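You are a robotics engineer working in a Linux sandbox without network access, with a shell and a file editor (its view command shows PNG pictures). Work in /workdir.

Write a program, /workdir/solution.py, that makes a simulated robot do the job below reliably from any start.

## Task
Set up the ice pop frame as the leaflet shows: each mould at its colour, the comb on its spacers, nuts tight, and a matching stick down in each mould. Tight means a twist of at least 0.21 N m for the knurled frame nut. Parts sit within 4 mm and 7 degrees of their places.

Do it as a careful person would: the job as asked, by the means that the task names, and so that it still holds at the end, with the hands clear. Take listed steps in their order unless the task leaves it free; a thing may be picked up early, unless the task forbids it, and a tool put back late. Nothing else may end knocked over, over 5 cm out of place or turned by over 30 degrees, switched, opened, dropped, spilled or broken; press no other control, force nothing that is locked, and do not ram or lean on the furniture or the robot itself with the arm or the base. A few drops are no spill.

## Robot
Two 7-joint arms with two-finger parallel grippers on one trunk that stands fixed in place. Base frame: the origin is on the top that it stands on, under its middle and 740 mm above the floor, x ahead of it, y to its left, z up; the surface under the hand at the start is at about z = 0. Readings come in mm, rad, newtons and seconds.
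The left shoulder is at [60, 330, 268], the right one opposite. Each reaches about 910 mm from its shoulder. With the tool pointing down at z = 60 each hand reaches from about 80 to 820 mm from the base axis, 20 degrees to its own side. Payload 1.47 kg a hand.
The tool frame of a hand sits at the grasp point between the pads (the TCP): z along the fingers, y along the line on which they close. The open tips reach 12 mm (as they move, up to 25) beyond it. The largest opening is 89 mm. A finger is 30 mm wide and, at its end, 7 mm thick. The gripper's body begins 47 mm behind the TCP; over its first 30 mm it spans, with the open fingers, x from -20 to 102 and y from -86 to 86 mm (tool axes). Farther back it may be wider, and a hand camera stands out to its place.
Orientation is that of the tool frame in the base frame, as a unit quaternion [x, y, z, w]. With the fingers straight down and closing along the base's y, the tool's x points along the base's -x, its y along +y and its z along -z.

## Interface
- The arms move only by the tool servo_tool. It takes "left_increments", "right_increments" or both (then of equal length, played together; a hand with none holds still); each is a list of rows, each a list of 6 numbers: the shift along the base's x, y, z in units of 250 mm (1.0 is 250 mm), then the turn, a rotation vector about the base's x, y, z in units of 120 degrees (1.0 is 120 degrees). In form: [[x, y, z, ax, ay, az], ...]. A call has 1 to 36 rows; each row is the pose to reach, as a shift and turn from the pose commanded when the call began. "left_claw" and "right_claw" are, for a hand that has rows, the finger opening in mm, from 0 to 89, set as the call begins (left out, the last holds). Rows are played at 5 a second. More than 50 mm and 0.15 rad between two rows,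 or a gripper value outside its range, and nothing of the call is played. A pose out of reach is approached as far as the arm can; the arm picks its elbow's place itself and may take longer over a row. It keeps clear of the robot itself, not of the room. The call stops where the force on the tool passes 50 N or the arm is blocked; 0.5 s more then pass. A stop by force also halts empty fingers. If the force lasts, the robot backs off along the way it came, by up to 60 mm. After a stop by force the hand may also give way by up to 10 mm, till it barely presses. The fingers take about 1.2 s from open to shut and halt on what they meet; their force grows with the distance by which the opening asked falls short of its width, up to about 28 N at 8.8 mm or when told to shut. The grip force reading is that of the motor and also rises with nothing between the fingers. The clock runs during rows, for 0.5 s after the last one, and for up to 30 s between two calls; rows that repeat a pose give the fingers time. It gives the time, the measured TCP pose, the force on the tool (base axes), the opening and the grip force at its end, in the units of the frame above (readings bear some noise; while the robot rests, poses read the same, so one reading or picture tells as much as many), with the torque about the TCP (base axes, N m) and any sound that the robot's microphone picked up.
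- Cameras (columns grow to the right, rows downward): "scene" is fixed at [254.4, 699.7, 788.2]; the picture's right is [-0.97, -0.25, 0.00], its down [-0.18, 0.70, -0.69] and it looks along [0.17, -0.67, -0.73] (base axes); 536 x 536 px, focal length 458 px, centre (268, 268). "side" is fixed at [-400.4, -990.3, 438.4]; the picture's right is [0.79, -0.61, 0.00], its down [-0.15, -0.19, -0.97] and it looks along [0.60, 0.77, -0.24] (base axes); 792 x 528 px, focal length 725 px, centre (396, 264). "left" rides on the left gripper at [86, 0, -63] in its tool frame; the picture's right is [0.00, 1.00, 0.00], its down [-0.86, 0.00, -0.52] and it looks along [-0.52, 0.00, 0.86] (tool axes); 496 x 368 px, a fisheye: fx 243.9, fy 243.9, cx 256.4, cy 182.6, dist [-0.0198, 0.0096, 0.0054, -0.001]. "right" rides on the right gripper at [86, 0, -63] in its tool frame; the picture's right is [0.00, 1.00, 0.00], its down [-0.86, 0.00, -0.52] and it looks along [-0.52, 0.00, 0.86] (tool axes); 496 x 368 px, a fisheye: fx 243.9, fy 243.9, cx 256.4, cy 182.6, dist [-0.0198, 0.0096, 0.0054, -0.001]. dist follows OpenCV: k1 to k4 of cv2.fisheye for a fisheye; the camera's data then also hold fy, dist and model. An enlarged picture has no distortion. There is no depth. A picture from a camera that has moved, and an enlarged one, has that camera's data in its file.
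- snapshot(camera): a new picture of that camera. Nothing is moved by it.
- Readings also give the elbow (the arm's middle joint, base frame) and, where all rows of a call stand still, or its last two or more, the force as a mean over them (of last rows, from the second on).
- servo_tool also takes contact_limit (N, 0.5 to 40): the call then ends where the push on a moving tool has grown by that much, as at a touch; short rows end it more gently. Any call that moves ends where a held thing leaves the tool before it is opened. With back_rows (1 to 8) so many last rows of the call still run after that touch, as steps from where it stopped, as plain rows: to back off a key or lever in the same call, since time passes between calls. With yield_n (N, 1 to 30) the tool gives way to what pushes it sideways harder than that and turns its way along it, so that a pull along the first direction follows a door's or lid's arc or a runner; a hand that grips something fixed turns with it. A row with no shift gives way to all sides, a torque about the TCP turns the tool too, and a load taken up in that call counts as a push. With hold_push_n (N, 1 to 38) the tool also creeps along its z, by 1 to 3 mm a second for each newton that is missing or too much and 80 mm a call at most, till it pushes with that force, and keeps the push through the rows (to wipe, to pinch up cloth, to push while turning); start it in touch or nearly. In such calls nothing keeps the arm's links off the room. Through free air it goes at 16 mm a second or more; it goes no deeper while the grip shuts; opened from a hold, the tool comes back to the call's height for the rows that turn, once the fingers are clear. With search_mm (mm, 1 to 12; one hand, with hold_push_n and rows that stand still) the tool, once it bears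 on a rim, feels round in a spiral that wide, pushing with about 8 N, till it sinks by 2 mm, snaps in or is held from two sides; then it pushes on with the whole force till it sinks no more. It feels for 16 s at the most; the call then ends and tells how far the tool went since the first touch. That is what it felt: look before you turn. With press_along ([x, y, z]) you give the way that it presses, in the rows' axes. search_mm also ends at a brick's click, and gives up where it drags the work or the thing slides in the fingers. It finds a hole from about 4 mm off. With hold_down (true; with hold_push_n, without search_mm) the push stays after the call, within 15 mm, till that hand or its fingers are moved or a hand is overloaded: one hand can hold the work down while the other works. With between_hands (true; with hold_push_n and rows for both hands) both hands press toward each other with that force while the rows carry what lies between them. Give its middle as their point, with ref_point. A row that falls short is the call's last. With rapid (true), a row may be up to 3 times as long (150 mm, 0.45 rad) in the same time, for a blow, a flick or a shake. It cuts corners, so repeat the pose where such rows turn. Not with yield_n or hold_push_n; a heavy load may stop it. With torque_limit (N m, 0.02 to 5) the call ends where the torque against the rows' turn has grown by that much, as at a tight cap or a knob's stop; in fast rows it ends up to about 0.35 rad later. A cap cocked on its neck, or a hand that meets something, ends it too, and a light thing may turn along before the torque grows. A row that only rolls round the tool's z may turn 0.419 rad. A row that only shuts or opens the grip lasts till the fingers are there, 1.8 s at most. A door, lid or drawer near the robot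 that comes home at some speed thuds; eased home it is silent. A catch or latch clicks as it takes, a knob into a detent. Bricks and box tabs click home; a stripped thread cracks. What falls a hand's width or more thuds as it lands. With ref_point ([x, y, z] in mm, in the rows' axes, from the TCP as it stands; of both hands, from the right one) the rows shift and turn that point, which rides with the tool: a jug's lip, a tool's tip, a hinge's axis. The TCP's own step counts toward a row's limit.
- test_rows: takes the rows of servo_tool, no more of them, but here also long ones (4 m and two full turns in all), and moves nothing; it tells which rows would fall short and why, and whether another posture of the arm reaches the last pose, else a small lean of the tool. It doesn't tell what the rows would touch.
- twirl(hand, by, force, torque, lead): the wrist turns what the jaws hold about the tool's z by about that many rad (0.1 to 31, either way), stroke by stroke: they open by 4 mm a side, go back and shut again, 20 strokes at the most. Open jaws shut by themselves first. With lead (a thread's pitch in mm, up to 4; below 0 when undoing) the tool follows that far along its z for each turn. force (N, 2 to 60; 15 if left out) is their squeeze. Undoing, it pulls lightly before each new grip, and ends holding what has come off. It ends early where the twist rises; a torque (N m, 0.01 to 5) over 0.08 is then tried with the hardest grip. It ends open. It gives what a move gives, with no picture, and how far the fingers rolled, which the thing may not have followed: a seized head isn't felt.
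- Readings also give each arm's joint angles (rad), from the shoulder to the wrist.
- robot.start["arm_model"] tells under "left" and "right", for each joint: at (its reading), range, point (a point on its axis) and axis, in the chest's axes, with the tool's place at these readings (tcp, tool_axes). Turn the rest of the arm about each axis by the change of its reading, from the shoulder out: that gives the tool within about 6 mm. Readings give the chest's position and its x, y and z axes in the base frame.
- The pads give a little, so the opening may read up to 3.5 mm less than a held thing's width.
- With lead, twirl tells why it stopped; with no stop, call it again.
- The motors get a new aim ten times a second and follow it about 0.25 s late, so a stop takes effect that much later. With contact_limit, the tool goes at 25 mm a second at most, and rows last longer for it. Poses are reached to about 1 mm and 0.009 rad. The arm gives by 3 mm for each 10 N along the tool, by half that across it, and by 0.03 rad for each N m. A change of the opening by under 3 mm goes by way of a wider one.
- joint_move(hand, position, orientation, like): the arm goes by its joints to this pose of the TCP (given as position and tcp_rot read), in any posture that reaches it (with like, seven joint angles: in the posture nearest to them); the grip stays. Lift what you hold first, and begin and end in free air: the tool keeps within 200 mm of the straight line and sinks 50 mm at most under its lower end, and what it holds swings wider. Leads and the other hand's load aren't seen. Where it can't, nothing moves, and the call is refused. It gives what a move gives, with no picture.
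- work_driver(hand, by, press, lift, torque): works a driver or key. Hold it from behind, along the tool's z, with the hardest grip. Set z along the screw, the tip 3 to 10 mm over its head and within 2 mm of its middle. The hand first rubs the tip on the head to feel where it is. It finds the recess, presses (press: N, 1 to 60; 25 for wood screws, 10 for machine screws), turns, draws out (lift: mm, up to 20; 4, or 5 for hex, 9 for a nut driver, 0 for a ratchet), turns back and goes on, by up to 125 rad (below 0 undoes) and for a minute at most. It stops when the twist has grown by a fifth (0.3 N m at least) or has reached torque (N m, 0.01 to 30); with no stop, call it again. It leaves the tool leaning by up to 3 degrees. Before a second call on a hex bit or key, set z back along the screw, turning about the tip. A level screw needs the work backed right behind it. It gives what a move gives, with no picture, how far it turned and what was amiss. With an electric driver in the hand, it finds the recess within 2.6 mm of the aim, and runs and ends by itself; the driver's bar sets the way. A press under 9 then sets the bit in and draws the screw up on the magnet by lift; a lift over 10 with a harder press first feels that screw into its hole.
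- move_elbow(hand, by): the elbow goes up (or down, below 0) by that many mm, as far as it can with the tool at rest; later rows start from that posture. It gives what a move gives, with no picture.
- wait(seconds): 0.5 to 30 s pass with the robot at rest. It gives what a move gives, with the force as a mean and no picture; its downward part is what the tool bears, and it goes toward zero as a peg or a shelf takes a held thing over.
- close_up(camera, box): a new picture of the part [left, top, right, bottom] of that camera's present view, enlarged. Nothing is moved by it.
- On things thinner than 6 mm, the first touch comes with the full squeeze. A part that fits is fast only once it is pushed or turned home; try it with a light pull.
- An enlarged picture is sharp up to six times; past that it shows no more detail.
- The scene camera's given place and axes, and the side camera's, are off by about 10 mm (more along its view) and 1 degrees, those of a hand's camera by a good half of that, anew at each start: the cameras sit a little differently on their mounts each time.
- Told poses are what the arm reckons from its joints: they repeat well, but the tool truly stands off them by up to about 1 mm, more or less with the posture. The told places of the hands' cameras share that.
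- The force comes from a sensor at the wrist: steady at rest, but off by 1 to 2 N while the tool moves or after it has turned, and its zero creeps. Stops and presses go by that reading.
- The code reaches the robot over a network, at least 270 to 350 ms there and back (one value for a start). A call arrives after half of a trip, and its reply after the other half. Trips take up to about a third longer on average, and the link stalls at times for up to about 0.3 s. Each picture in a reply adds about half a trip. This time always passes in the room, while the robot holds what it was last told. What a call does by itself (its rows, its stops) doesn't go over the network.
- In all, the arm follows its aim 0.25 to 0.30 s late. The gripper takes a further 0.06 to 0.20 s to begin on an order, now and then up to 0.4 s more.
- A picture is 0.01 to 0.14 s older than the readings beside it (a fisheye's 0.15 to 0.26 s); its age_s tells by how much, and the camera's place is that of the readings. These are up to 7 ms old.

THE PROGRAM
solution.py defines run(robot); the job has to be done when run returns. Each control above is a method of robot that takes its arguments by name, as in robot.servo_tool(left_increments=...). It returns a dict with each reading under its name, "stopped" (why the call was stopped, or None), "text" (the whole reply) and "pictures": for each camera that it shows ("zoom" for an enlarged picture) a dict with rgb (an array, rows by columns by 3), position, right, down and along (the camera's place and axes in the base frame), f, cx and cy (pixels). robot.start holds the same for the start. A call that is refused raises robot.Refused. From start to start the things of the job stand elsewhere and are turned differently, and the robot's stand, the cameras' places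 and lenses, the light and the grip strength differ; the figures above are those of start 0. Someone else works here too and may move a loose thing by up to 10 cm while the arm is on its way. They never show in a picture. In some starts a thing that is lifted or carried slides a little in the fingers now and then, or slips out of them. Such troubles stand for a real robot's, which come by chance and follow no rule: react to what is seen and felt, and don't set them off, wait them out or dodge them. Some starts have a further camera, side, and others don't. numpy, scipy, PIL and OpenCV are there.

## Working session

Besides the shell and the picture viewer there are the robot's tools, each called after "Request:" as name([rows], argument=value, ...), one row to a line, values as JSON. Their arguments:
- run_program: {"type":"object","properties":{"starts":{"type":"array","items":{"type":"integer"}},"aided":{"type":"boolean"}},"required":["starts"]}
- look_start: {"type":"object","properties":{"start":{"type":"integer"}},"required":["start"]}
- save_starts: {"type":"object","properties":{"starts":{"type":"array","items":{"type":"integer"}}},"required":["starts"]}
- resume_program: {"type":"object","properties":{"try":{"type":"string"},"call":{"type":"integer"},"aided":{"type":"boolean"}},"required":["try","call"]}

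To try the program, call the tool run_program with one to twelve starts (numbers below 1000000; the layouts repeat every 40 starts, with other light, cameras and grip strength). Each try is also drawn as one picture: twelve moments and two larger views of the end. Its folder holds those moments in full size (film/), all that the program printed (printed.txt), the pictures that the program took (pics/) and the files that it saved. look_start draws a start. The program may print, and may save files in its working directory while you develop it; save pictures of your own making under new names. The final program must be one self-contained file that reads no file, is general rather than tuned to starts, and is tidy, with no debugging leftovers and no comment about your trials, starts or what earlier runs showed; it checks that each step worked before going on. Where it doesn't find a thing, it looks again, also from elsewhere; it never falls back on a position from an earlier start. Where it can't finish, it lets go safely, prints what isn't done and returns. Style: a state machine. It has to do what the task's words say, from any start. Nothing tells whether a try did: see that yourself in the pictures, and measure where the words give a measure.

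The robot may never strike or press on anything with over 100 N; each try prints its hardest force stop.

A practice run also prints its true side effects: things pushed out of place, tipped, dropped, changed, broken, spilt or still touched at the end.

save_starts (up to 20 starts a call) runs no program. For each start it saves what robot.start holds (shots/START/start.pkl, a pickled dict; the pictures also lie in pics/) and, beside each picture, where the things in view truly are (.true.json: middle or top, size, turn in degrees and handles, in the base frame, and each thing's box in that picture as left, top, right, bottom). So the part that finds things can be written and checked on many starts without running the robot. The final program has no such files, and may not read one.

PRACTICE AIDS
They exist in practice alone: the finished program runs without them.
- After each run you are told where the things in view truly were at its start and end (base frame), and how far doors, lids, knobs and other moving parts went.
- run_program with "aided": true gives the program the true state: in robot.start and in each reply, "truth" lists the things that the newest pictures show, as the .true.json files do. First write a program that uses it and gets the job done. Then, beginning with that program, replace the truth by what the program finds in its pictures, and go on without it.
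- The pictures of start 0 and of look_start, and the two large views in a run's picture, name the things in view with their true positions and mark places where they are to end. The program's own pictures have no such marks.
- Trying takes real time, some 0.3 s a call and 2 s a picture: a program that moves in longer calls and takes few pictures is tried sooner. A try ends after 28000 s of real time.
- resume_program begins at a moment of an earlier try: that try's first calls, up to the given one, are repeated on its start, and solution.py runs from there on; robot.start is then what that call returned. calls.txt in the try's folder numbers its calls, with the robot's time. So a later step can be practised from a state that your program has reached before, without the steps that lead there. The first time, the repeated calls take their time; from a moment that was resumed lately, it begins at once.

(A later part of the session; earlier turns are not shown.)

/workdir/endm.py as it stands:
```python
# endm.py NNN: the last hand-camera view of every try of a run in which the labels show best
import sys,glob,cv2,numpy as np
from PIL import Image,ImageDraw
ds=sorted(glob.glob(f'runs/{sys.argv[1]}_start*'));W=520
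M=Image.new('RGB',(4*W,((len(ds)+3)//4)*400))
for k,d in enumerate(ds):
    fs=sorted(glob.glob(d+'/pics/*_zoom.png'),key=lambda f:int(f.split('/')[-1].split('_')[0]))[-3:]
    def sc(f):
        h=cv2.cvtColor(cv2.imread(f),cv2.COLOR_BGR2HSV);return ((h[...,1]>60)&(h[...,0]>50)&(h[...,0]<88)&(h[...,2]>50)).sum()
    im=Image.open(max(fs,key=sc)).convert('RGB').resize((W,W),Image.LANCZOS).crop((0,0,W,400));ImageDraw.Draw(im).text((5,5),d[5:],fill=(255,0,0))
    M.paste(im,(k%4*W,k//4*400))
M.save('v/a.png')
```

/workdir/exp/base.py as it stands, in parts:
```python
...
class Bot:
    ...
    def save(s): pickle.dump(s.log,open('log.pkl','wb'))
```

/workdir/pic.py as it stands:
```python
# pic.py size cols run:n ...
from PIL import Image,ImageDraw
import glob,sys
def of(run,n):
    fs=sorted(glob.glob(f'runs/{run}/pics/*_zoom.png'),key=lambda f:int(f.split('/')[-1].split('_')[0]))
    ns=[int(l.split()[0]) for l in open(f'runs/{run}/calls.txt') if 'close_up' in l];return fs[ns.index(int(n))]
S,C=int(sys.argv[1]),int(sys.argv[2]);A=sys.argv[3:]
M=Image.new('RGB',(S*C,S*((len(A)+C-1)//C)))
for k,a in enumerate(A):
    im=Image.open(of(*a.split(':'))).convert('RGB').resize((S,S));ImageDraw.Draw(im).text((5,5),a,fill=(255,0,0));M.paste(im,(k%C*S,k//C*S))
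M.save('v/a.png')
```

Request:
run_program(starts=[560,561,562,563,564,566,568,569,580,582,583,585])

```text
start 560: the program ran to its end; ended at 1058 s after 498 calls; force stops 0; side effects: none; picture: runs/056_start560/film.png
truly, at the start (base frame, mm): ice pop frame middle [396.0, -80.0, 65.0], turned -102.0 degrees; orange pop mould middle [505.0, 233.0, 42.0], turned 9.0 degrees; pink pop mould middle [317.0, 175.0, 50.0], turned -90.0 degrees; green pop mould middle [283.0, 400.0, 13.0], turned -83.0 degrees; orange pop mould middle [317.0, 235.0, 50.0], turned -90.0 degrees; green pop mould middle [403.0, 175.0, 50.0], turned -90.0 degrees; pink pop mould middle [587.0, 281.0, 42.0], turned 158.0 degrees; orange pop stick middle [357.0, -421.0, 62.0], turned -96.0 degrees; pink pop stick middle [421.0, -380.0, 62.0], turned -96.0 degrees; green pop stick middle [416.0, -428.0, 62.0], turned -96.0 degrees; orange pop stick middle [427.0, -332.0, 62.0], turned -96.0 degrees; green pop stick middle [367.0, -326.0, 62.0], turned -96.0 degrees; pink pop stick middle [362.0, -373.0, 62.0], turned -96.0 degrees; stick comb middle [203.0, -82.0, 6.0], turned -86.0 degrees; spacer middle [230.0, 174.0, 11.0], turned -50.0 degrees; spacer middle [274.0, -170.0, 11.0], turned -34.0 degrees
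truly, at the end (base frame, mm): ice pop frame middle [396.0, -80.0, 65.0], turned -102.0 degrees; orange pop mould middle [422.0, 37.0, 52.0], turned 78.0 degrees; pink pop mould middle [372.0, -198.0, 52.0], turned -102.0 degrees; green pop mould middle [402.0, -57.0, 52.0], turned 78.0 degrees; orange pop mould middle [392.0, -104.0, 52.0], turned -102.0 degrees; green pop mould middle [383.0, -151.0, 52.0], turned -102.0 degrees; pink pop mould middle [412.0, -10.0, 52.0], turned 78.0 degrees; orange pop stick middle [392.0, -104.0, 96.0], turned -102.0 degrees; pink pop stick middle [413.0, -9.0, 96.0], turned -102.0 degrees; green pop stick middle [383.0, -150.0, 96.0], turned -102.0 degrees; orange pop stick middle [422.0, 36.0, 96.0], turned -102.0 degrees; green pop stick middle [402.0, -57.0, 96.0], turned -102.0 degrees; pink pop stick middle [372.0, -197.0, 96.0], turned -102.0 degrees; stick comb middle [397.0, -80.0, 108.0], turned -102.0 degrees; spacer middle [431.0, 86.0, 91.0], turned -84.0 degrees; spacer middle [362.0, -246.0, 91.0], turned -37.0 degrees
Trouble in 'carry': the pink mould slipped out of the fingers
Trouble in 'approach': the white spacer isn't where it was
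The frame is set up.

start 561: the program ran to its end; ended at 930 s after 406 calls; force stops 0; side effects: none; picture: runs/056_start561/film.png
truly, at the start (base frame, mm): ice pop frame middle [370.0, 38.0, 65.0], turned -81.0 degrees; orange pop mould middle [403.0, 335.0, 50.0], turned -90.0 degrees; pink pop mould middle [317.0, 275.0, 50.0], turned -90.0 degrees; green pop mould middle [216.0, 361.0, 42.0], turned 17.0 degrees; orange pop mould middle [317.0, 335.0, 50.0], turned -90.0 degrees; green pop mould middle [403.0, 275.0, 50.0], turned -90.0 degrees; pink pop mould middle [416.0, 486.0, 42.0], turned 177.0 degrees; orange pop stick middle [353.0, -348.0, 62.0], turned -79.0 degrees; pink pop stick middle [403.0, -289.0, 62.0], turned -79.0 degrees; green pop stick middle [412.0, -336.0, 62.0], turned -79.0 degrees; orange pop stick middle [393.0, -242.0, 62.0], turned -79.0 degrees; green pop stick middle [334.0, -254.0, 62.0], turned -79.0 degrees; pink pop stick middle [344.0, -301.0, 62.0], turned -79.0 degrees; stick comb middle [252.0, 1.0, 6.0], turned -93.0 degrees; spacer middle [183.0, 129.0, 11.0], turned 16.0 degrees; spacer middle [168.0, -256.0, 11.0], turned -73.0 degrees
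truly, at the end (base frame, mm): ice pop frame middle [370.0, 38.0, 65.0], turned -81.0 degrees; orange pop mould middle [376.0, 14.0, 52.0], turned -81.0 degrees; pink pop mould middle [390.0, -81.0, 52.0], turned -81.0 degrees; green pop mould middle [368.0, 62.0, 52.0], turned 99.0 degrees; orange pop mould middle [353.0, 156.0, 52.0], turned -81.0 degrees; green pop mould middle [382.0, -34.0, 52.0], turned -81.0 degrees; pink pop mould middle [360.0, 108.0, 52.0], turned 99.0 degrees; orange pop stick middle [375.0, 14.0, 96.0], turned -81.0 degrees; pink pop stick middle [360.0, 109.0, 96.0], turned -81.0 degrees; green pop stick middle [383.0, -32.0, 96.0], turned -81.0 degrees; orange pop stick middle [353.0, 157.0, 96.0], turned -81.0 degrees; green pop stick middle [367.0, 62.0, 96.0], turned -81.0 degrees; pink pop stick middle [390.0, -80.0, 96.0], turned -81.0 degrees; stick comb middle [371.0, 38.0, 108.0], turned -81.0 degrees; spacer middle [345.0, 206.0, 91.0], turned -18.0 degrees; spacer middle [398.0, -130.0, 91.0], turned -26.0 degrees
The frame is set up.

start 562: the program ran to its end; ended at 1072 s after 466 calls; force stops 0; side effects: none; picture: runs/056_start562/film.png
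truly, at the start (base frame, mm): ice pop frame middle [391.0, 76.0, 65.0], turned -102.0 degrees; orange pop mould middle [403.0, 385.0, 50.0], turned -90.0 degrees; pink pop mould middle [237.0, 302.0, 13.0], turned -172.0 degrees; green pop mould middle [206.0, 550.0, 42.0], turned 177.0 degrees; orange pop mould middle [317.0, 385.0, 50.0], turned -90.0 degrees; green pop mould middle [403.0, 325.0, 50.0], turned -90.0 degrees; pink pop mould middle [563.0, 405.0, 42.0], turned -6.0 degrees; orange pop stick middle [289.0, -299.0, 62.0], turned -77.0 degrees; pink pop stick middle [337.0, -238.0, 62.0], turned -77.0 degrees; green pop stick middle [348.0, -285.0, 62.0], turned -77.0 degrees; orange pop stick middle [326.0, -191.0, 62.0], turned -77.0 degrees; green pop stick middle [267.0, -205.0, 62.0], turned -77.0 degrees; pink pop stick middle [278.0, -252.0, 62.0], turned -77.0 degrees; stick comb middle [243.0, 64.0, 6.0], turned -90.0 degrees; spacer middle [187.0, 186.0, 11.0], turned -70.0 degrees; spacer middle [122.0, -42.0, 11.0], turned -140.0 degrees
truly, at the end (base frame, mm): ice pop frame middle [391.0, 76.0, 65.0], turned -102.0 degrees; orange pop mould middle [417.0, 193.0, 52.0], turned -102.0 degrees; pink pop mould middle [368.0, -41.0, 52.0], turned -102.0 degrees; green pop mould middle [397.0, 100.0, 52.0], turned 78.0 degrees; orange pop mould middle [387.0, 52.0, 52.0], turned -101.0 degrees; green pop mould middle [378.0, 6.0, 52.0], turned -102.0 degrees; pink pop mould middle [406.0, 147.0, 52.0], turned 78.0 degrees; orange pop stick middle [387.0, 53.0, 96.0], turned -102.0 degrees; pink pop stick middle [407.0, 146.0, 96.0], turned -102.0 degrees; green pop stick middle [377.0, 5.0, 96.0], turned -102.0 degrees; orange pop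 stick middle [417.0, 194.0, 96.0], turned -102.0 degrees; green pop stick middle [397.0, 99.0, 96.0], turned -102.0 degrees; pink pop stick middle [366.0, -41.0, 96.0], turned -102.0 degrees; stick comb middle [392.0, 76.0, 108.0], turned -102.0 degrees; spacer middle [426.0, 243.0, 91.0], turned -26.0 degrees; spacer middle [357.0, -90.0, 91.0], turned -111.0 degrees
Trouble in 'approach': the right hand fell short
The frame is set up.

start 563: the program ran to its end; ended at 1062 s after 474 calls; force stops 0; side effects: none; picture: runs/056_start563/film.png
truly, at the start (base frame, mm): ice pop frame middle [354.0, 170.0, 65.0], turned -90.0 degrees; orange pop mould middle [582.0, 463.0, 13.0], turned -17.0 degrees; pink pop mould middle [412.0, 461.0, 50.0], turned -100.0 degrees; green pop mould middle [432.0, 579.0, 50.0], turned -100.0 degrees; orange pop mould middle [422.0, 520.0, 50.0], turned -100.0 degrees; green pop mould middle [451.0, 287.0, 42.0], turned 43.0 degrees; pink pop mould middle [638.0, 602.0, 13.0], turned -147.0 degrees; orange pop stick middle [401.0, -204.0, 62.0], turned -92.0 degrees; pink pop stick middle [462.0, -158.0, 62.0], turned -92.0 degrees; green pop stick middle [461.0, -206.0, 62.0], turned -92.0 degrees; orange pop stick middle [464.0, -110.0, 62.0], turned -92.0 degrees; green pop stick middle [404.0, -108.0, 62.0], turned -92.0 degrees; pink pop stick middle [402.0, -156.0, 62.0], turned -92.0 degrees; stick comb middle [187.0, 141.0, 6.0], turned -99.0 degrees; spacer middle [201.0, 417.0, 11.0], turned 30.0 degrees; spacer middle [326.0, -77.0, 11.0], turned 117.0 degrees
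truly, at the end (base frame, mm): ice pop frame middle [354.0, 170.0, 65.0], turned -90.0 degrees; orange pop mould middle [355.0, 146.0, 52.0], turned -90.0 degrees; pink pop mould middle [355.0, 51.0, 52.0], turned -90.0 degrees; green pop mould middle [356.0, 194.0, 52.0], turned -90.0 degrees; orange pop mould middle [355.0, 289.0, 52.0], turned -90.0 degrees; green pop mould middle [355.0, 98.0, 52.0], turned 90.0 degrees; pink pop mould middle [355.0, 242.0, 52.0], turned 90.0 degrees; orange pop stick middle [355.0, 145.0, 96.0], turned -90.0 degrees; pink pop stick middle [355.0, 50.0, 96.0], turned -90.0 degrees; green pop stick middle [355.0, 97.0, 96.0], turned -90.0 degrees; orange pop stick middle [354.0, 290.0, 96.0], turned -90.0 degrees; green pop stick middle [355.0, 193.0, 96.0], turned -90.0 degrees; pink pop stick middle [355.0, 241.0, 96.0], turned -90.0 degrees; stick comb middle [354.0, 169.0, 108.0], turned -90.0 degrees; spacer middle [355.0, 341.0, 91.0], turned 3.0 degrees; spacer middle [355.0, 0.0, 91.0], turned 136.0 degrees
Trouble in 'approach': the yellow nut isn't where it was
The frame is set up.

start 564: the program ran to its end; ended at 993 s after 426 calls; force stops 0; side effects: none; picture: runs/056_start564/film.png
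truly, at the start (base frame, mm): ice pop frame middle [351.0, -19.0, 65.0], turned -95.0 degrees; orange pop mould middle [605.0, 225.0, 42.0], turned -30.0 degrees; pink pop mould middle [317.0, 225.0, 50.0], turned -90.0 degrees; green pop mould middle [281.0, 414.0, 42.0], turned -55.0 degrees; orange pop mould middle [317.0, 285.0, 50.0], turned -90.0 degrees; green pop mould middle [507.0, 199.0, 42.0], turned 71.0 degrees; pink pop mould middle [388.0, 451.0, 42.0], turned -31.0 degrees; orange pop stick middle [321.0, -400.0, 62.0], turned -101.0 degrees; pink pop stick middle [390.0, -365.0, 62.0], turned -101.0 degrees; green pop stick middle [380.0, -412.0, 62.0], turned -101.0 degrees; orange pop stick middle [399.0, -318.0, 62.0], turned -101.0 degrees; green pop stick middle [340.0, -306.0, 62.0], turned -101.0 degrees; pink pop stick middle [331.0, -353.0, 62.0], turned -101.0 degrees; stick comb middle [214.0, -14.0, 6.0], turned -102.0 degrees; spacer middle [118.0, 157.0, 11.0], turned -55.0 degrees; spacer middle [73.0, -175.0, 11.0], turned -171.0 degrees
truly, at the end (base frame, mm): ice pop frame middle [351.0, -19.0, 65.0], turned -95.0 degrees; orange pop mould middle [350.0, -43.0, 52.0], turned -95.0 degrees; pink pop mould middle [343.0, -139.0, 52.0], turned -95.0 degrees; green pop mould middle [355.0, 4.0, 52.0], turned -95.0 degrees; orange pop mould middle [362.0, 100.0, 52.0], turned -95.0 degrees; green pop mould middle [346.0, -91.0, 52.0], turned 85.0 degrees; pink pop mould middle [359.0, 53.0, 52.0], turned -95.0 degrees; orange pop stick middle [350.0, -44.0, 96.0], turned -95.0 degrees; pink pop stick middle [342.0, -139.0, 96.0], turned -95.0 degrees; green pop stick middle [346.0, -91.0, 96.0], turned -95.0 degrees; orange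 pop stick middle [363.0, 100.0, 96.0], turned -95.0 degrees; green pop stick middle [355.0, 4.0, 96.0], turned -94.0 degrees; pink pop stick middle [358.0, 52.0, 96.0], turned -95.0 degrees; stick comb middle [353.0, -19.0, 108.0], turned -95.0 degrees; spacer middle [367.0, 151.0, 91.0], turned -91.0 degrees; spacer middle [338.0, -189.0, 91.0], turned -117.0 degrees
The frame is set up.

start 566: the program ran to its end; ended at 1034 s after 458 calls; force stops 0; side effects: none; picture: runs/056_start566/film.png
truly, at the start (base frame, mm): ice pop frame middle [360.0, 18.0, 65.0], turned 99.0 degrees; orange pop mould middle [459.0, 346.0, 50.0], turned -124.0 degrees; pink pop mould middle [354.0, 345.0, 50.0], turned -124.0 degrees; green pop mould middle [161.0, 434.0, 42.0], turned 153.0 degrees; orange pop mould middle [388.0, 394.0, 50.0], turned -124.0 degrees; green pop mould middle [387.0, 249.0, 37.0], turned -111.0 degrees; pink pop mould middle [493.0, 395.0, 50.0], turned -124.0 degrees; orange pop stick middle [373.0, -344.0, 62.0], turned -81.0 degrees; pink pop stick middle [425.0, -287.0, 62.0], turned -81.0 degrees; green pop stick middle [433.0, -335.0, 62.0], turned -81.0 degrees; orange pop stick middle [417.0, -240.0, 62.0], turned -81.0 degrees; green pop stick middle [358.0, -250.0, 62.0], turned -81.0 degrees; pink pop stick middle [365.0, -297.0, 62.0], turned -81.0 degrees; stick comb middle [224.0, -24.0, 6.0], turned 92.0 degrees; spacer middle [158.0, 115.0, 11.0], turned -71.0 degrees; spacer middle [242.0, -284.0, 11.0], turned 92.0 degrees
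truly, at the end (base frame, mm): ice pop frame middle [360.0, 18.0, 65.0], turned 99.0 degrees; orange pop mould middle [378.0, -101.0, 52.0], turned -81.0 degrees; pink pop mould middle [370.0, -53.0, 52.0], turned -81.0 degrees; green pop mould middle [348.0, 90.0, 52.0], turned 99.0 degrees; orange pop mould middle [355.0, 42.0, 52.0], turned -81.0 degrees; green pop mould middle [363.0, -6.0, 52.0], turned -81.0 degrees; pink pop mould middle [341.0, 136.0, 52.0], turned -81.0 degrees; orange pop stick middle [379.0, -101.0, 96.0], turned -81.0 degrees; pink pop stick middle [371.0, -53.0, 96.0], turned -81.0 degrees; green pop stick middle [364.0, -6.0, 96.0], turned -81.0 degrees; orange pop stick middle [357.0, 42.0, 96.0], turned -81.0 degrees; green pop stick middle [349.0, 89.0, 96.0], turned -81.0 degrees; pink pop stick middle [342.0, 136.0, 96.0], turned -81.0 degrees; stick comb middle [360.0, 18.0, 108.0], turned 99.0 degrees; spacer middle [333.0, 186.0, 91.0], turned -144.0 degrees; spacer middle [386.0, -150.0, 91.0], turned 111.0 degrees
The frame is set up.

start 568: the program ran to its end; ended at 1069 s after 432 calls; force stops 0; side effects: none; picture: runs/056_start568/film.png
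truly, at the start (base frame, mm): ice pop frame middle [324.0, -23.0, 65.0], turned -78.0 degrees; orange pop mould middle [555.0, 270.0, 42.0], turned -113.0 degrees; pink pop mould middle [317.0, 225.0, 50.0], turned -90.0 degrees; green pop mould middle [378.0, 453.0, 42.0], turned -47.0 degrees; orange pop mould middle [317.0, 285.0, 50.0], turned -90.0 degrees; green pop mould middle [403.0, 225.0, 50.0], turned -90.0 degrees; pink pop mould middle [562.0, 361.0, 42.0], turned 13.0 degrees; orange pop stick middle [297.0, -401.0, 62.0], turned -116.0 degrees; pink pop stick middle [372.0, -384.0, 62.0], turned -116.0 degrees; green pop stick middle [351.0, -427.0, 62.0], turned -116.0 degrees; orange pop stick middle [393.0, -341.0, 62.0], turned -116.0 degrees; green pop stick middle [339.0, -314.0, 62.0], turned -116.0 degrees; pink pop stick middle [318.0, -358.0, 62.0], turned -116.0 degrees; stick comb middle [151.0, 49.0, 6.0], turned -84.0 degrees; spacer middle [220.0, 223.0, 11.0], turned -50.0 degrees; spacer middle [200.0, -306.0, 11.0], turned 135.0 degrees
truly, at the end (base frame, mm): ice pop frame middle [324.0, -23.0, 65.0], turned -78.0 degrees; orange pop mould middle [330.0, -47.0, 52.0], turned -78.0 degrees; pink pop mould middle [350.0, -141.0, 52.0], turned -78.0 degrees; green pop mould middle [320.0, 0.0, 52.0], turned -78.0 degrees; orange pop mould middle [300.0, 94.0, 52.0], turned -78.0 degrees; green pop mould middle [340.0, -93.0, 52.0], turned -78.0 degrees; pink pop mould middle [309.0, 47.0, 52.0], turned 103.0 degrees; orange pop stick middle [330.0, -48.0, 96.0], turned -78.0 degrees; pink pop stick middle [350.0, -141.0, 96.0], turned -78.0 degrees; green pop stick middle [341.0, -94.0, 96.0], turned -78.0 degrees; orange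 pop stick middle [300.0, 94.0, 96.0], turned -78.0 degrees; green pop stick middle [320.0, -1.0, 96.0], turned -78.0 degrees; pink pop stick middle [310.0, 47.0, 96.0], turned -78.0 degrees; stick comb middle [325.0, -23.0, 108.0], turned -78.0 degrees; spacer middle [289.0, 143.0, 91.0], turned -56.0 degrees; spacer middle [360.0, -189.0, 91.0], turned 125.0 degrees
The frame is set up.

start 569: the program ran to its end; ended at 1060 s after 475 calls; force stops 0; side effects: none; picture: runs/056_start569/film.png
truly, at the start (base frame, mm): ice pop frame middle [395.0, 35.0, 65.0], turned -83.0 degrees; orange pop mould middle [403.0, 335.0, 50.0], turned -90.0 degrees; pink pop mould middle [201.0, 223.0, 13.0], turned 13.0 degrees; green pop mould middle [317.0, 395.0, 50.0], turned -90.0 degrees; orange pop mould middle [317.0, 335.0, 50.0], turned -90.0 degrees; green pop mould middle [403.0, 275.0, 50.0], turned -90.0 degrees; pink pop mould middle [503.0, 372.0, 42.0], turned 34.0 degrees; orange pop stick middle [356.0, -347.0, 62.0], turned -115.0 degrees; pink pop stick middle [431.0, -330.0, 62.0], turned -115.0 degrees; green pop stick middle [410.0, -373.0, 62.0], turned -115.0 degrees; orange pop stick middle [451.0, -286.0, 62.0], turned -115.0 degrees; green pop stick middle [397.0, -261.0, 62.0], turned -115.0 degrees; pink pop stick middle [377.0, -304.0, 62.0], turned -115.0 degrees; stick comb middle [231.0, 11.0, 6.0], turned -93.0 degrees; spacer middle [47.0, 159.0, 11.0], turned -70.0 degrees; spacer middle [87.0, -52.0, 11.0], turned 87.0 degrees
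truly, at the end (base frame, mm): ice pop frame middle [395.0, 35.0, 65.0], turned -83.0 degrees; orange pop mould middle [399.0, 11.0, 52.0], turned -83.0 degrees; pink pop mould middle [411.0, -83.0, 52.0], turned 97.0 degrees; green pop mould middle [392.0, 59.0, 52.0], turned -83.0 degrees; orange pop mould middle [381.0, 154.0, 52.0], turned -83.0 degrees; green pop mould middle [405.0, -36.0, 52.0], turned -83.0 degrees; pink pop mould middle [386.0, 107.0, 52.0], turned 97.0 degrees; orange pop stick middle [398.0, 12.0, 96.0], turned -83.0 degrees; pink pop stick middle [411.0, -83.0, 96.0], turned -83.0 degrees; green pop stick middle [405.0, -35.0, 96.0], turned -83.0 degrees; orange pop stick middle [382.0, 155.0, 96.0], turned -83.0 degrees; green pop stick middle [393.0, 60.0, 96.0], turned -83.0 degrees; pink pop stick middle [387.0, 108.0, 96.0], turned -83.0 degrees; stick comb middle [396.0, 36.0, 108.0], turned -83.0 degrees; spacer middle [375.0, 204.0, 91.0], turned -130.0 degrees; spacer middle [417.0, -133.0, 91.0], turned 114.0 degrees
Trouble in 'carry': the pink mould slipped out of the fingers
The frame is set up.

start 580: the program ran to its end; ended at 1123 s after 470 calls; force stops 0; side effects: none; picture: runs/056_start580/film.png
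truly, at the start (base frame, mm): ice pop frame middle [392.0, 84.0, 65.0], turned -84.0 degrees; orange pop mould middle [403.0, 385.0, 50.0], turned -90.0 degrees; pink pop mould middle [317.0, 325.0, 50.0], turned -90.0 degrees; green pop mould middle [255.0, 557.0, 42.0], turned -5.0 degrees; orange pop mould middle [317.0, 385.0, 50.0], turned -90.0 degrees; green pop mould middle [533.0, 286.0, 42.0], turned 50.0 degrees; pink pop mould middle [416.0, 536.0, 42.0], turned -83.0 degrees; orange pop stick middle [220.0, -295.0, 62.0], turned -91.0 degrees; pink pop stick middle [281.0, -248.0, 62.0], turned -91.0 degrees; green pop stick middle [280.0, -296.0, 62.0], turned -91.0 degrees; orange pop stick middle [282.0, -200.0, 62.0], turned -91.0 degrees; green pop stick middle [222.0, -199.0, 62.0], turned -91.0 degrees; pink pop stick middle [221.0, -247.0, 62.0], turned -91.0 degrees; stick comb middle [257.0, 35.0, 6.0], turned -79.0 degrees; spacer middle [168.0, 223.0, 11.0], turned 4.0 degrees; spacer middle [158.0, -74.0, 11.0], turned 82.0 degrees
truly, at the end (base frame, mm): ice pop frame middle [391.0, 84.0, 65.0], turned -84.0 degrees; orange pop mould middle [395.0, 60.0, 52.0], turned -84.0 degrees; pink pop mould middle [405.0, -36.0, 52.0], turned -84.0 degrees; green pop mould middle [390.0, 108.0, 52.0], turned 96.0 degrees; orange pop mould middle [380.0, 203.0, 52.0], turned -84.0 degrees; green pop mould middle [400.0, 12.0, 52.0], turned 96.0 degrees; pink pop mould middle [385.0, 155.0, 52.0], turned -84.0 degrees; orange pop stick middle [394.0, 60.0, 96.0], turned 96.0 degrees; pink pop stick middle [405.0, -35.0, 96.0], turned -84.0 degrees; green pop stick middle [399.0, 12.0, 96.0], turned -84.0 degrees; orange pop stick middle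 [379.0, 203.0, 96.0], turned -83.0 degrees; green pop stick middle [390.0, 107.0, 96.0], turned -84.0 degrees; pink pop stick middle [385.0, 155.0, 96.0], turned -84.0 degrees; stick comb middle [392.0, 84.0, 108.0], turned -84.0 degrees; spacer middle [375.0, 253.0, 91.0], turned -35.0 degrees; spacer middle [409.0, -85.0, 91.0], turned 117.0 degrees
Trouble in 'carry': stopped in row 2 (left hand): the arm was blocked (arm near the other arm); the commanded pose is now the measured one
The frame is set up.

start 582: the program ran to its end; ended at 1044 s after 457 calls; force stops 0; side effects: none; picture: runs/056_start582/film.png
truly, at the start (base frame, mm): ice pop frame middle [295.0, -71.0, 65.0], turned -89.0 degrees; orange pop mould middle [469.0, 163.0, 42.0], turned -85.0 degrees; pink pop mould middle [245.0, 178.0, 50.0], turned -89.0 degrees; green pop mould middle [243.0, 298.0, 50.0], turned -89.0 degrees; orange pop mould middle [244.0, 238.0, 50.0], turned -89.0 degrees; green pop mould middle [438.0, 86.0, 42.0], turned -77.0 degrees; pink pop mould middle [485.0, 229.0, 42.0], turned -71.0 degrees; orange pop stick middle [230.0, -417.0, 62.0], turned -110.0 degrees; pink pop stick middle [303.0, -393.0, 62.0], turned -110.0 degrees; green pop stick middle [286.0, -438.0, 62.0], turned -110.0 degrees; orange pop stick middle [319.0, -348.0, 62.0], turned -110.0 degrees; green pop stick middle [263.0, -327.0, 62.0], turned -110.0 degrees; pink pop stick middle [246.0, -372.0, 62.0], turned -110.0 degrees; stick comb middle [170.0, -62.0, 6.0], turned -90.0 degrees; spacer middle [148.0, 186.0, 11.0], turned -47.0 degrees; knurled frame nut middle [81.0, 107.0, 9.0], turned -113.0 degrees
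truly, at the end (base frame, mm): ice pop frame middle [294.0, -71.0, 65.0], turned -88.0 degrees; orange pop mould middle [295.0, -95.0, 52.0], turned -88.0 degrees; pink pop mould middle [293.0, 1.0, 52.0], turned -88.0 degrees; green pop mould middle [294.0, -46.0, 52.0], turned -88.0 degrees; orange pop mould middle [292.0, 49.0, 52.0], turned -88.0 degrees; green pop mould middle [297.0, -143.0, 52.0], turned -88.0 degrees; pink pop mould middle [299.0, -190.0, 52.0], turned -88.0 degrees; orange pop stick middle [296.0, -95.0, 96.0], turned -88.0 degrees; pink pop stick middle [299.0, -191.0, 96.0], turned -89.0 degrees; green pop stick middle [297.0, -143.0, 96.0], turned -88.0 degrees; orange pop stick middle [291.0, 49.0, 96.0], turned -89.0 degrees; green pop stick middle [294.0, -47.0, 96.0], turned -89.0 degrees; pink pop stick middle [293.0, 1.0, 96.0], turned -89.0 degrees; stick comb middle [295.0, -71.0, 108.0], turned -88.0 degrees; spacer middle [290.0, 99.0, 91.0], turned -54.0 degrees; spacer middle [300.0, -241.0, 91.0], turned 164.0 degrees
Trouble in 'carry': the pink mould slipped out of the fingers
The frame is set up.

start 583: the program ran to its end; ended at 1087 s after 461 calls; force stops 0; side effects: none; picture: runs/056_start583/film.png
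truly, at the start (base frame, mm): ice pop frame middle [378.0, -35.0, 65.0], turned -88.0 degrees; orange pop mould middle [510.0, 342.0, 42.0], turned 7.0 degrees; pink pop mould middle [317.0, 225.0, 50.0], turned -90.0 degrees; green pop mould middle [226.0, 390.0, 42.0], turned -73.0 degrees; orange pop mould middle [317.0, 285.0, 50.0], turned -90.0 degrees; green pop mould middle [420.0, 258.0, 50.0], turned -87.0 degrees; pink pop mould middle [565.0, 432.0, 42.0], turned -83.0 degrees; orange pop stick middle [401.0, -416.0, 62.0], turned -80.0 degrees; pink pop stick middle [452.0, -358.0, 62.0], turned -80.0 degrees; green pop stick middle [460.0, -405.0, 62.0], turned -80.0 degrees; orange pop stick middle [444.0, -311.0, 62.0], turned -80.0 degrees; green pop stick middle [384.0, -321.0, 62.0], turned -80.0 degrees; pink pop stick middle [393.0, -369.0, 62.0], turned -80.0 degrees; stick comb middle [278.0, -95.0, 6.0], turned -87.0 degrees; spacer middle [116.0, 150.0, 11.0], turned -87.0 degrees; spacer middle [261.0, -329.0, 11.0], turned -101.0 degrees
truly, at the end (base frame, mm): ice pop frame middle [378.0, -35.0, 65.0], turned -88.0 degrees; orange pop mould middle [376.0, 84.0, 52.0], turned 92.0 degrees; pink pop mould middle [383.0, -155.0, 52.0], turned -88.0 degrees; green pop mould middle [378.0, -11.0, 52.0], turned -88.0 degrees; orange pop mould middle [379.0, -59.0, 52.0], turned -89.0 degrees; green pop mould middle [380.0, -107.0, 52.0], turned -89.0 degrees; pink pop mould middle [377.0, 36.0, 52.0], turned -88.0 degrees; orange pop stick middle [379.0, -59.0, 96.0], turned -88.0 degrees; pink pop stick middle [376.0, 37.0, 96.0], turned -88.0 degrees; green pop stick middle [381.0, -107.0, 96.0], turned -89.0 degrees; orange pop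 stick middle [376.0, 85.0, 96.0], turned -88.0 degrees; green pop stick middle [378.0, -11.0, 96.0], turned -88.0 degrees; pink pop stick middle [382.0, -156.0, 96.0], turned -88.0 degrees; stick comb middle [379.0, -35.0, 108.0], turned -88.0 degrees; spacer middle [374.0, 135.0, 91.0], turned -137.0 degrees; spacer middle [383.0, -205.0, 91.0], turned -90.0 degrees
Trouble in 'drag': the blue comb caught on something
The frame is set up.

start 585: the program ran to its end; ended at 1152 s after 528 calls; force stops 0; side effects: none; picture: runs/056_start585/film.png
truly, at the start (base frame, mm): ice pop frame middle [391.0, 133.0, 65.0], turned -144.0 degrees; orange pop mould middle [644.0, 323.0, 50.0], turned -143.0 degrees; pink pop mould middle [544.0, 355.0, 50.0], turned -143.0 degrees; green pop mould middle [627.0, 589.0, 42.0], turned 165.0 degrees; orange pop mould middle [592.0, 391.0, 50.0], turned -143.0 degrees; green pop mould middle [596.0, 286.0, 50.0], turned -143.0 degrees; pink pop mould middle [743.0, 449.0, 42.0], turned -138.0 degrees; orange pop stick middle [135.0, -156.0, 62.0], turned -121.0 degrees; pink pop stick middle [211.0, -146.0, 62.0], turned -121.0 degrees; green pop stick middle [186.0, -187.0, 62.0], turned -121.0 degrees; orange pop stick middle [236.0, -105.0, 62.0], turned -121.0 degrees; green pop stick middle [185.0, -74.0, 62.0], turned -121.0 degrees; pink pop stick middle [160.0, -115.0, 62.0], turned -121.0 degrees; stick comb middle [285.0, 235.0, 6.0], turned 53.0 degrees; spacer middle [314.0, 426.0, 11.0], turned 173.0 degrees; spacer middle [103.0, 176.0, 11.0], turned -136.0 degrees
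truly, at the end (base frame, mm): ice pop frame middle [391.0, 134.0, 65.0], turned -144.0 degrees; orange pop mould middle [489.0, 203.0, 52.0], turned -144.0 degrees; pink pop mould middle [295.0, 63.0, 52.0], turned -144.0 degrees; green pop mould middle [411.0, 148.0, 52.0], turned 36.0 degrees; orange pop mould middle [373.0, 119.0, 52.0], turned -144.0 degrees; green pop mould middle [333.0, 90.0, 52.0], turned -144.0 degrees; pink pop mould middle [450.0, 175.0, 52.0], turned -144.0 degrees; orange pop stick middle [372.0, 119.0, 96.0], turned -144.0 degrees; pink pop stick middle [450.0, 175.0, 96.0], turned -144.0 degrees; green pop stick middle [334.0, 90.0, 96.0], turned -144.0 degrees; orange pop stick middle [490.0, 203.0, 96.0], turned -144.0 degrees; green pop stick middle [411.0, 146.0, 96.0], turned -144.0 degrees; pink pop stick middle [295.0, 63.0, 96.0], turned -144.0 degrees; stick comb middle [392.0, 133.0, 108.0], turned -144.0 degrees; spacer middle [529.0, 233.0, 91.0], turned 118.0 degrees; spacer middle [254.0, 33.0, 91.0], turned -122.0 degrees
Trouble in 'carry': the green mould slipped out of the fingers
Trouble in 'approach': the yellow nut isn't where it was
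The frame is set up.
```

```bash
cd /workdir && python3 endm.py 056 && python3 -c "
from PIL import Image; Image.open('v/a.png').resize((1664,960),Image.LANCZOS).save('v/end056.png')"; grep -c twirl runs/056_*/calls.txt | sed 's/.*start//; s/.calls.txt//' | tr '\n' ' '
```

```text
560:5 561:4 562:5 563:4 564:4 566:4 568:4 569:4 580:4 582:4 583:4 585:5 
```

View /workdir/v/end056.png

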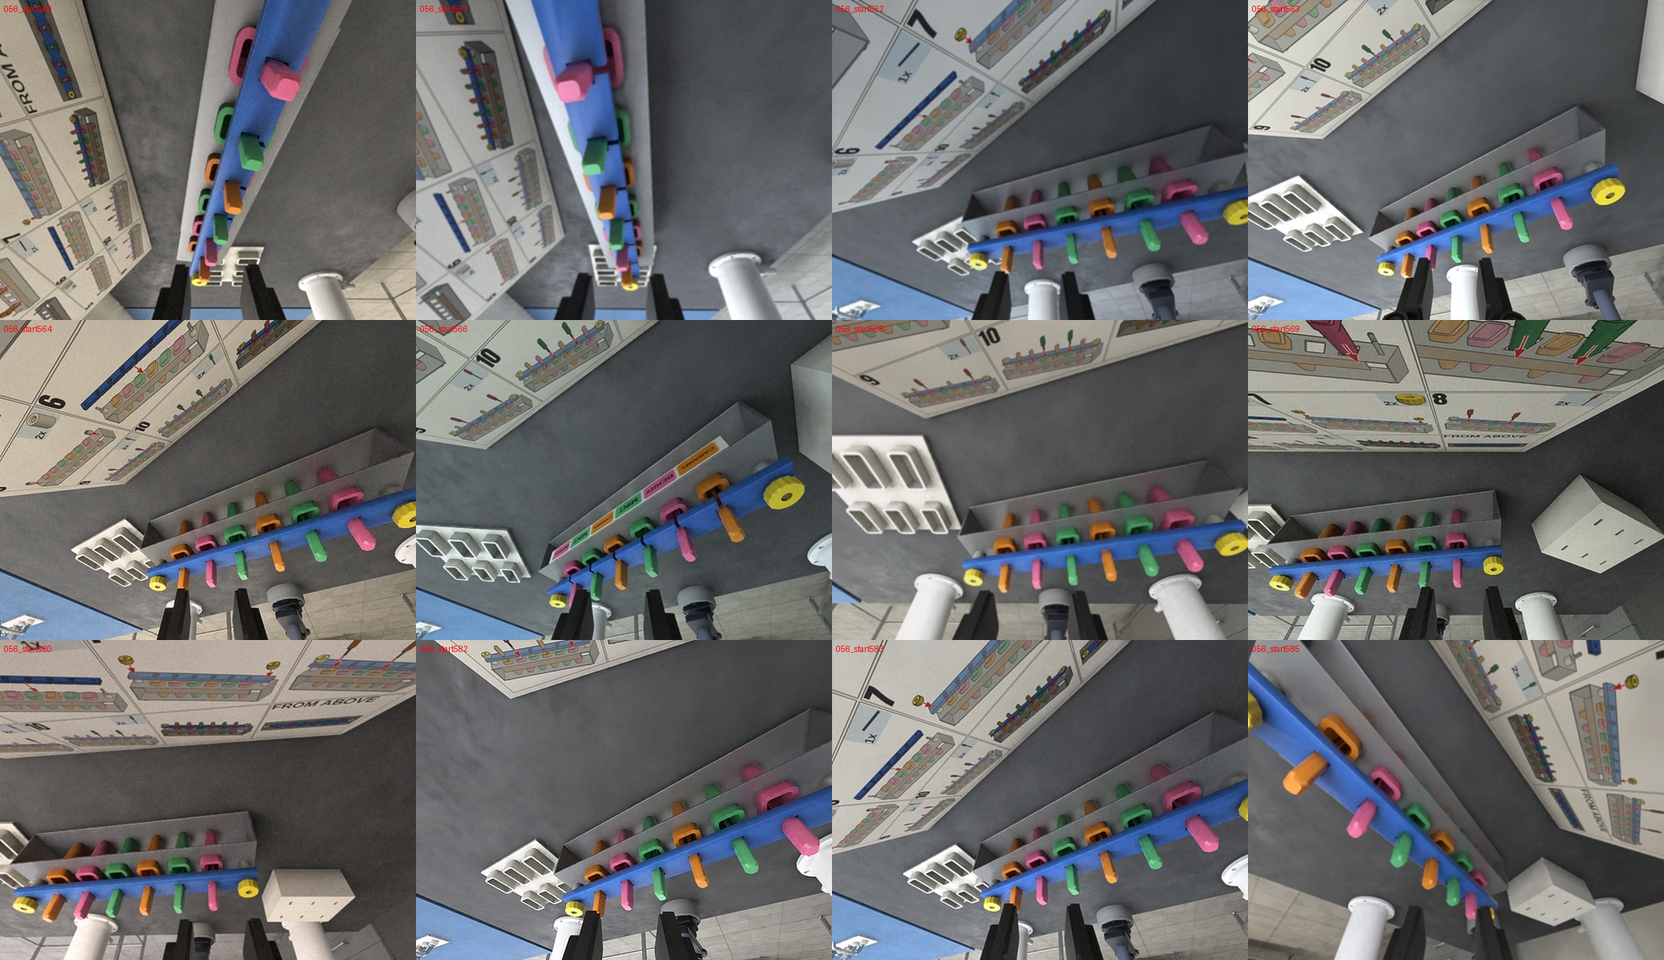

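```bash
cd /workdir && grep -B6 -A34 " wait" runs/056_start583/calls.txt | awk '{print $1,$2,$4}' | tr '\n' ';'; w=$(grep " wait" runs/056_start583/calls.txt | head -1 | cut -d' ' -f1); a=$(grep close_up runs/056_start583/calls.txt | awk -v w=$w '$1<w{print $1}' | tail -1); b=$(grep close_up runs/056_start583/calls.txt | awk -v w=$w '$1>w{print "056_start583:"$1}' | head -2); python3 pic.py 420 3 056_start583:$a $b
```

```text
219 412.6 servo_tool;220 414.3 servo_tool;221 414.7 test_rows;222 415.1 close_up;223 417.9 servo_tool;224 420.1 servo_tool;225 422.4 wait;226 425.4 servo_tool;227 425.8 test_rows;228 427.9 servo_tool;229 428.3 close_up;230 428.9 test_rows;231 431.6 servo_tool;232 432.0 close_up;233 432.7 test_rows;234 436.4 servo_tool;235 436.8 close_up;236 438.5 test_rows;237 442.4 servo_tool;238 442.8 test_rows;239 444.7 servo_tool;240 445.0 close_up;241 445.7 test_rows;242 448.5 servo_tool;243 448.8 close_up;244 449.5 test_rows;245 453.8 servo_tool;246 454.3 close_up;247 456.0 test_rows;248 459.9 servo_tool;249 460.4 test_rows;250 464.3 servo_tool;251 465.7 servo_tool;252 466.1 test_rows;253 466.5 close_up;254 469.4 servo_tool;255 471.1 servo_tool;256 471.5 test_rows;257 473.4 servo_tool;258 473.9 test_rows;259 476.7 servo_tool;
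```

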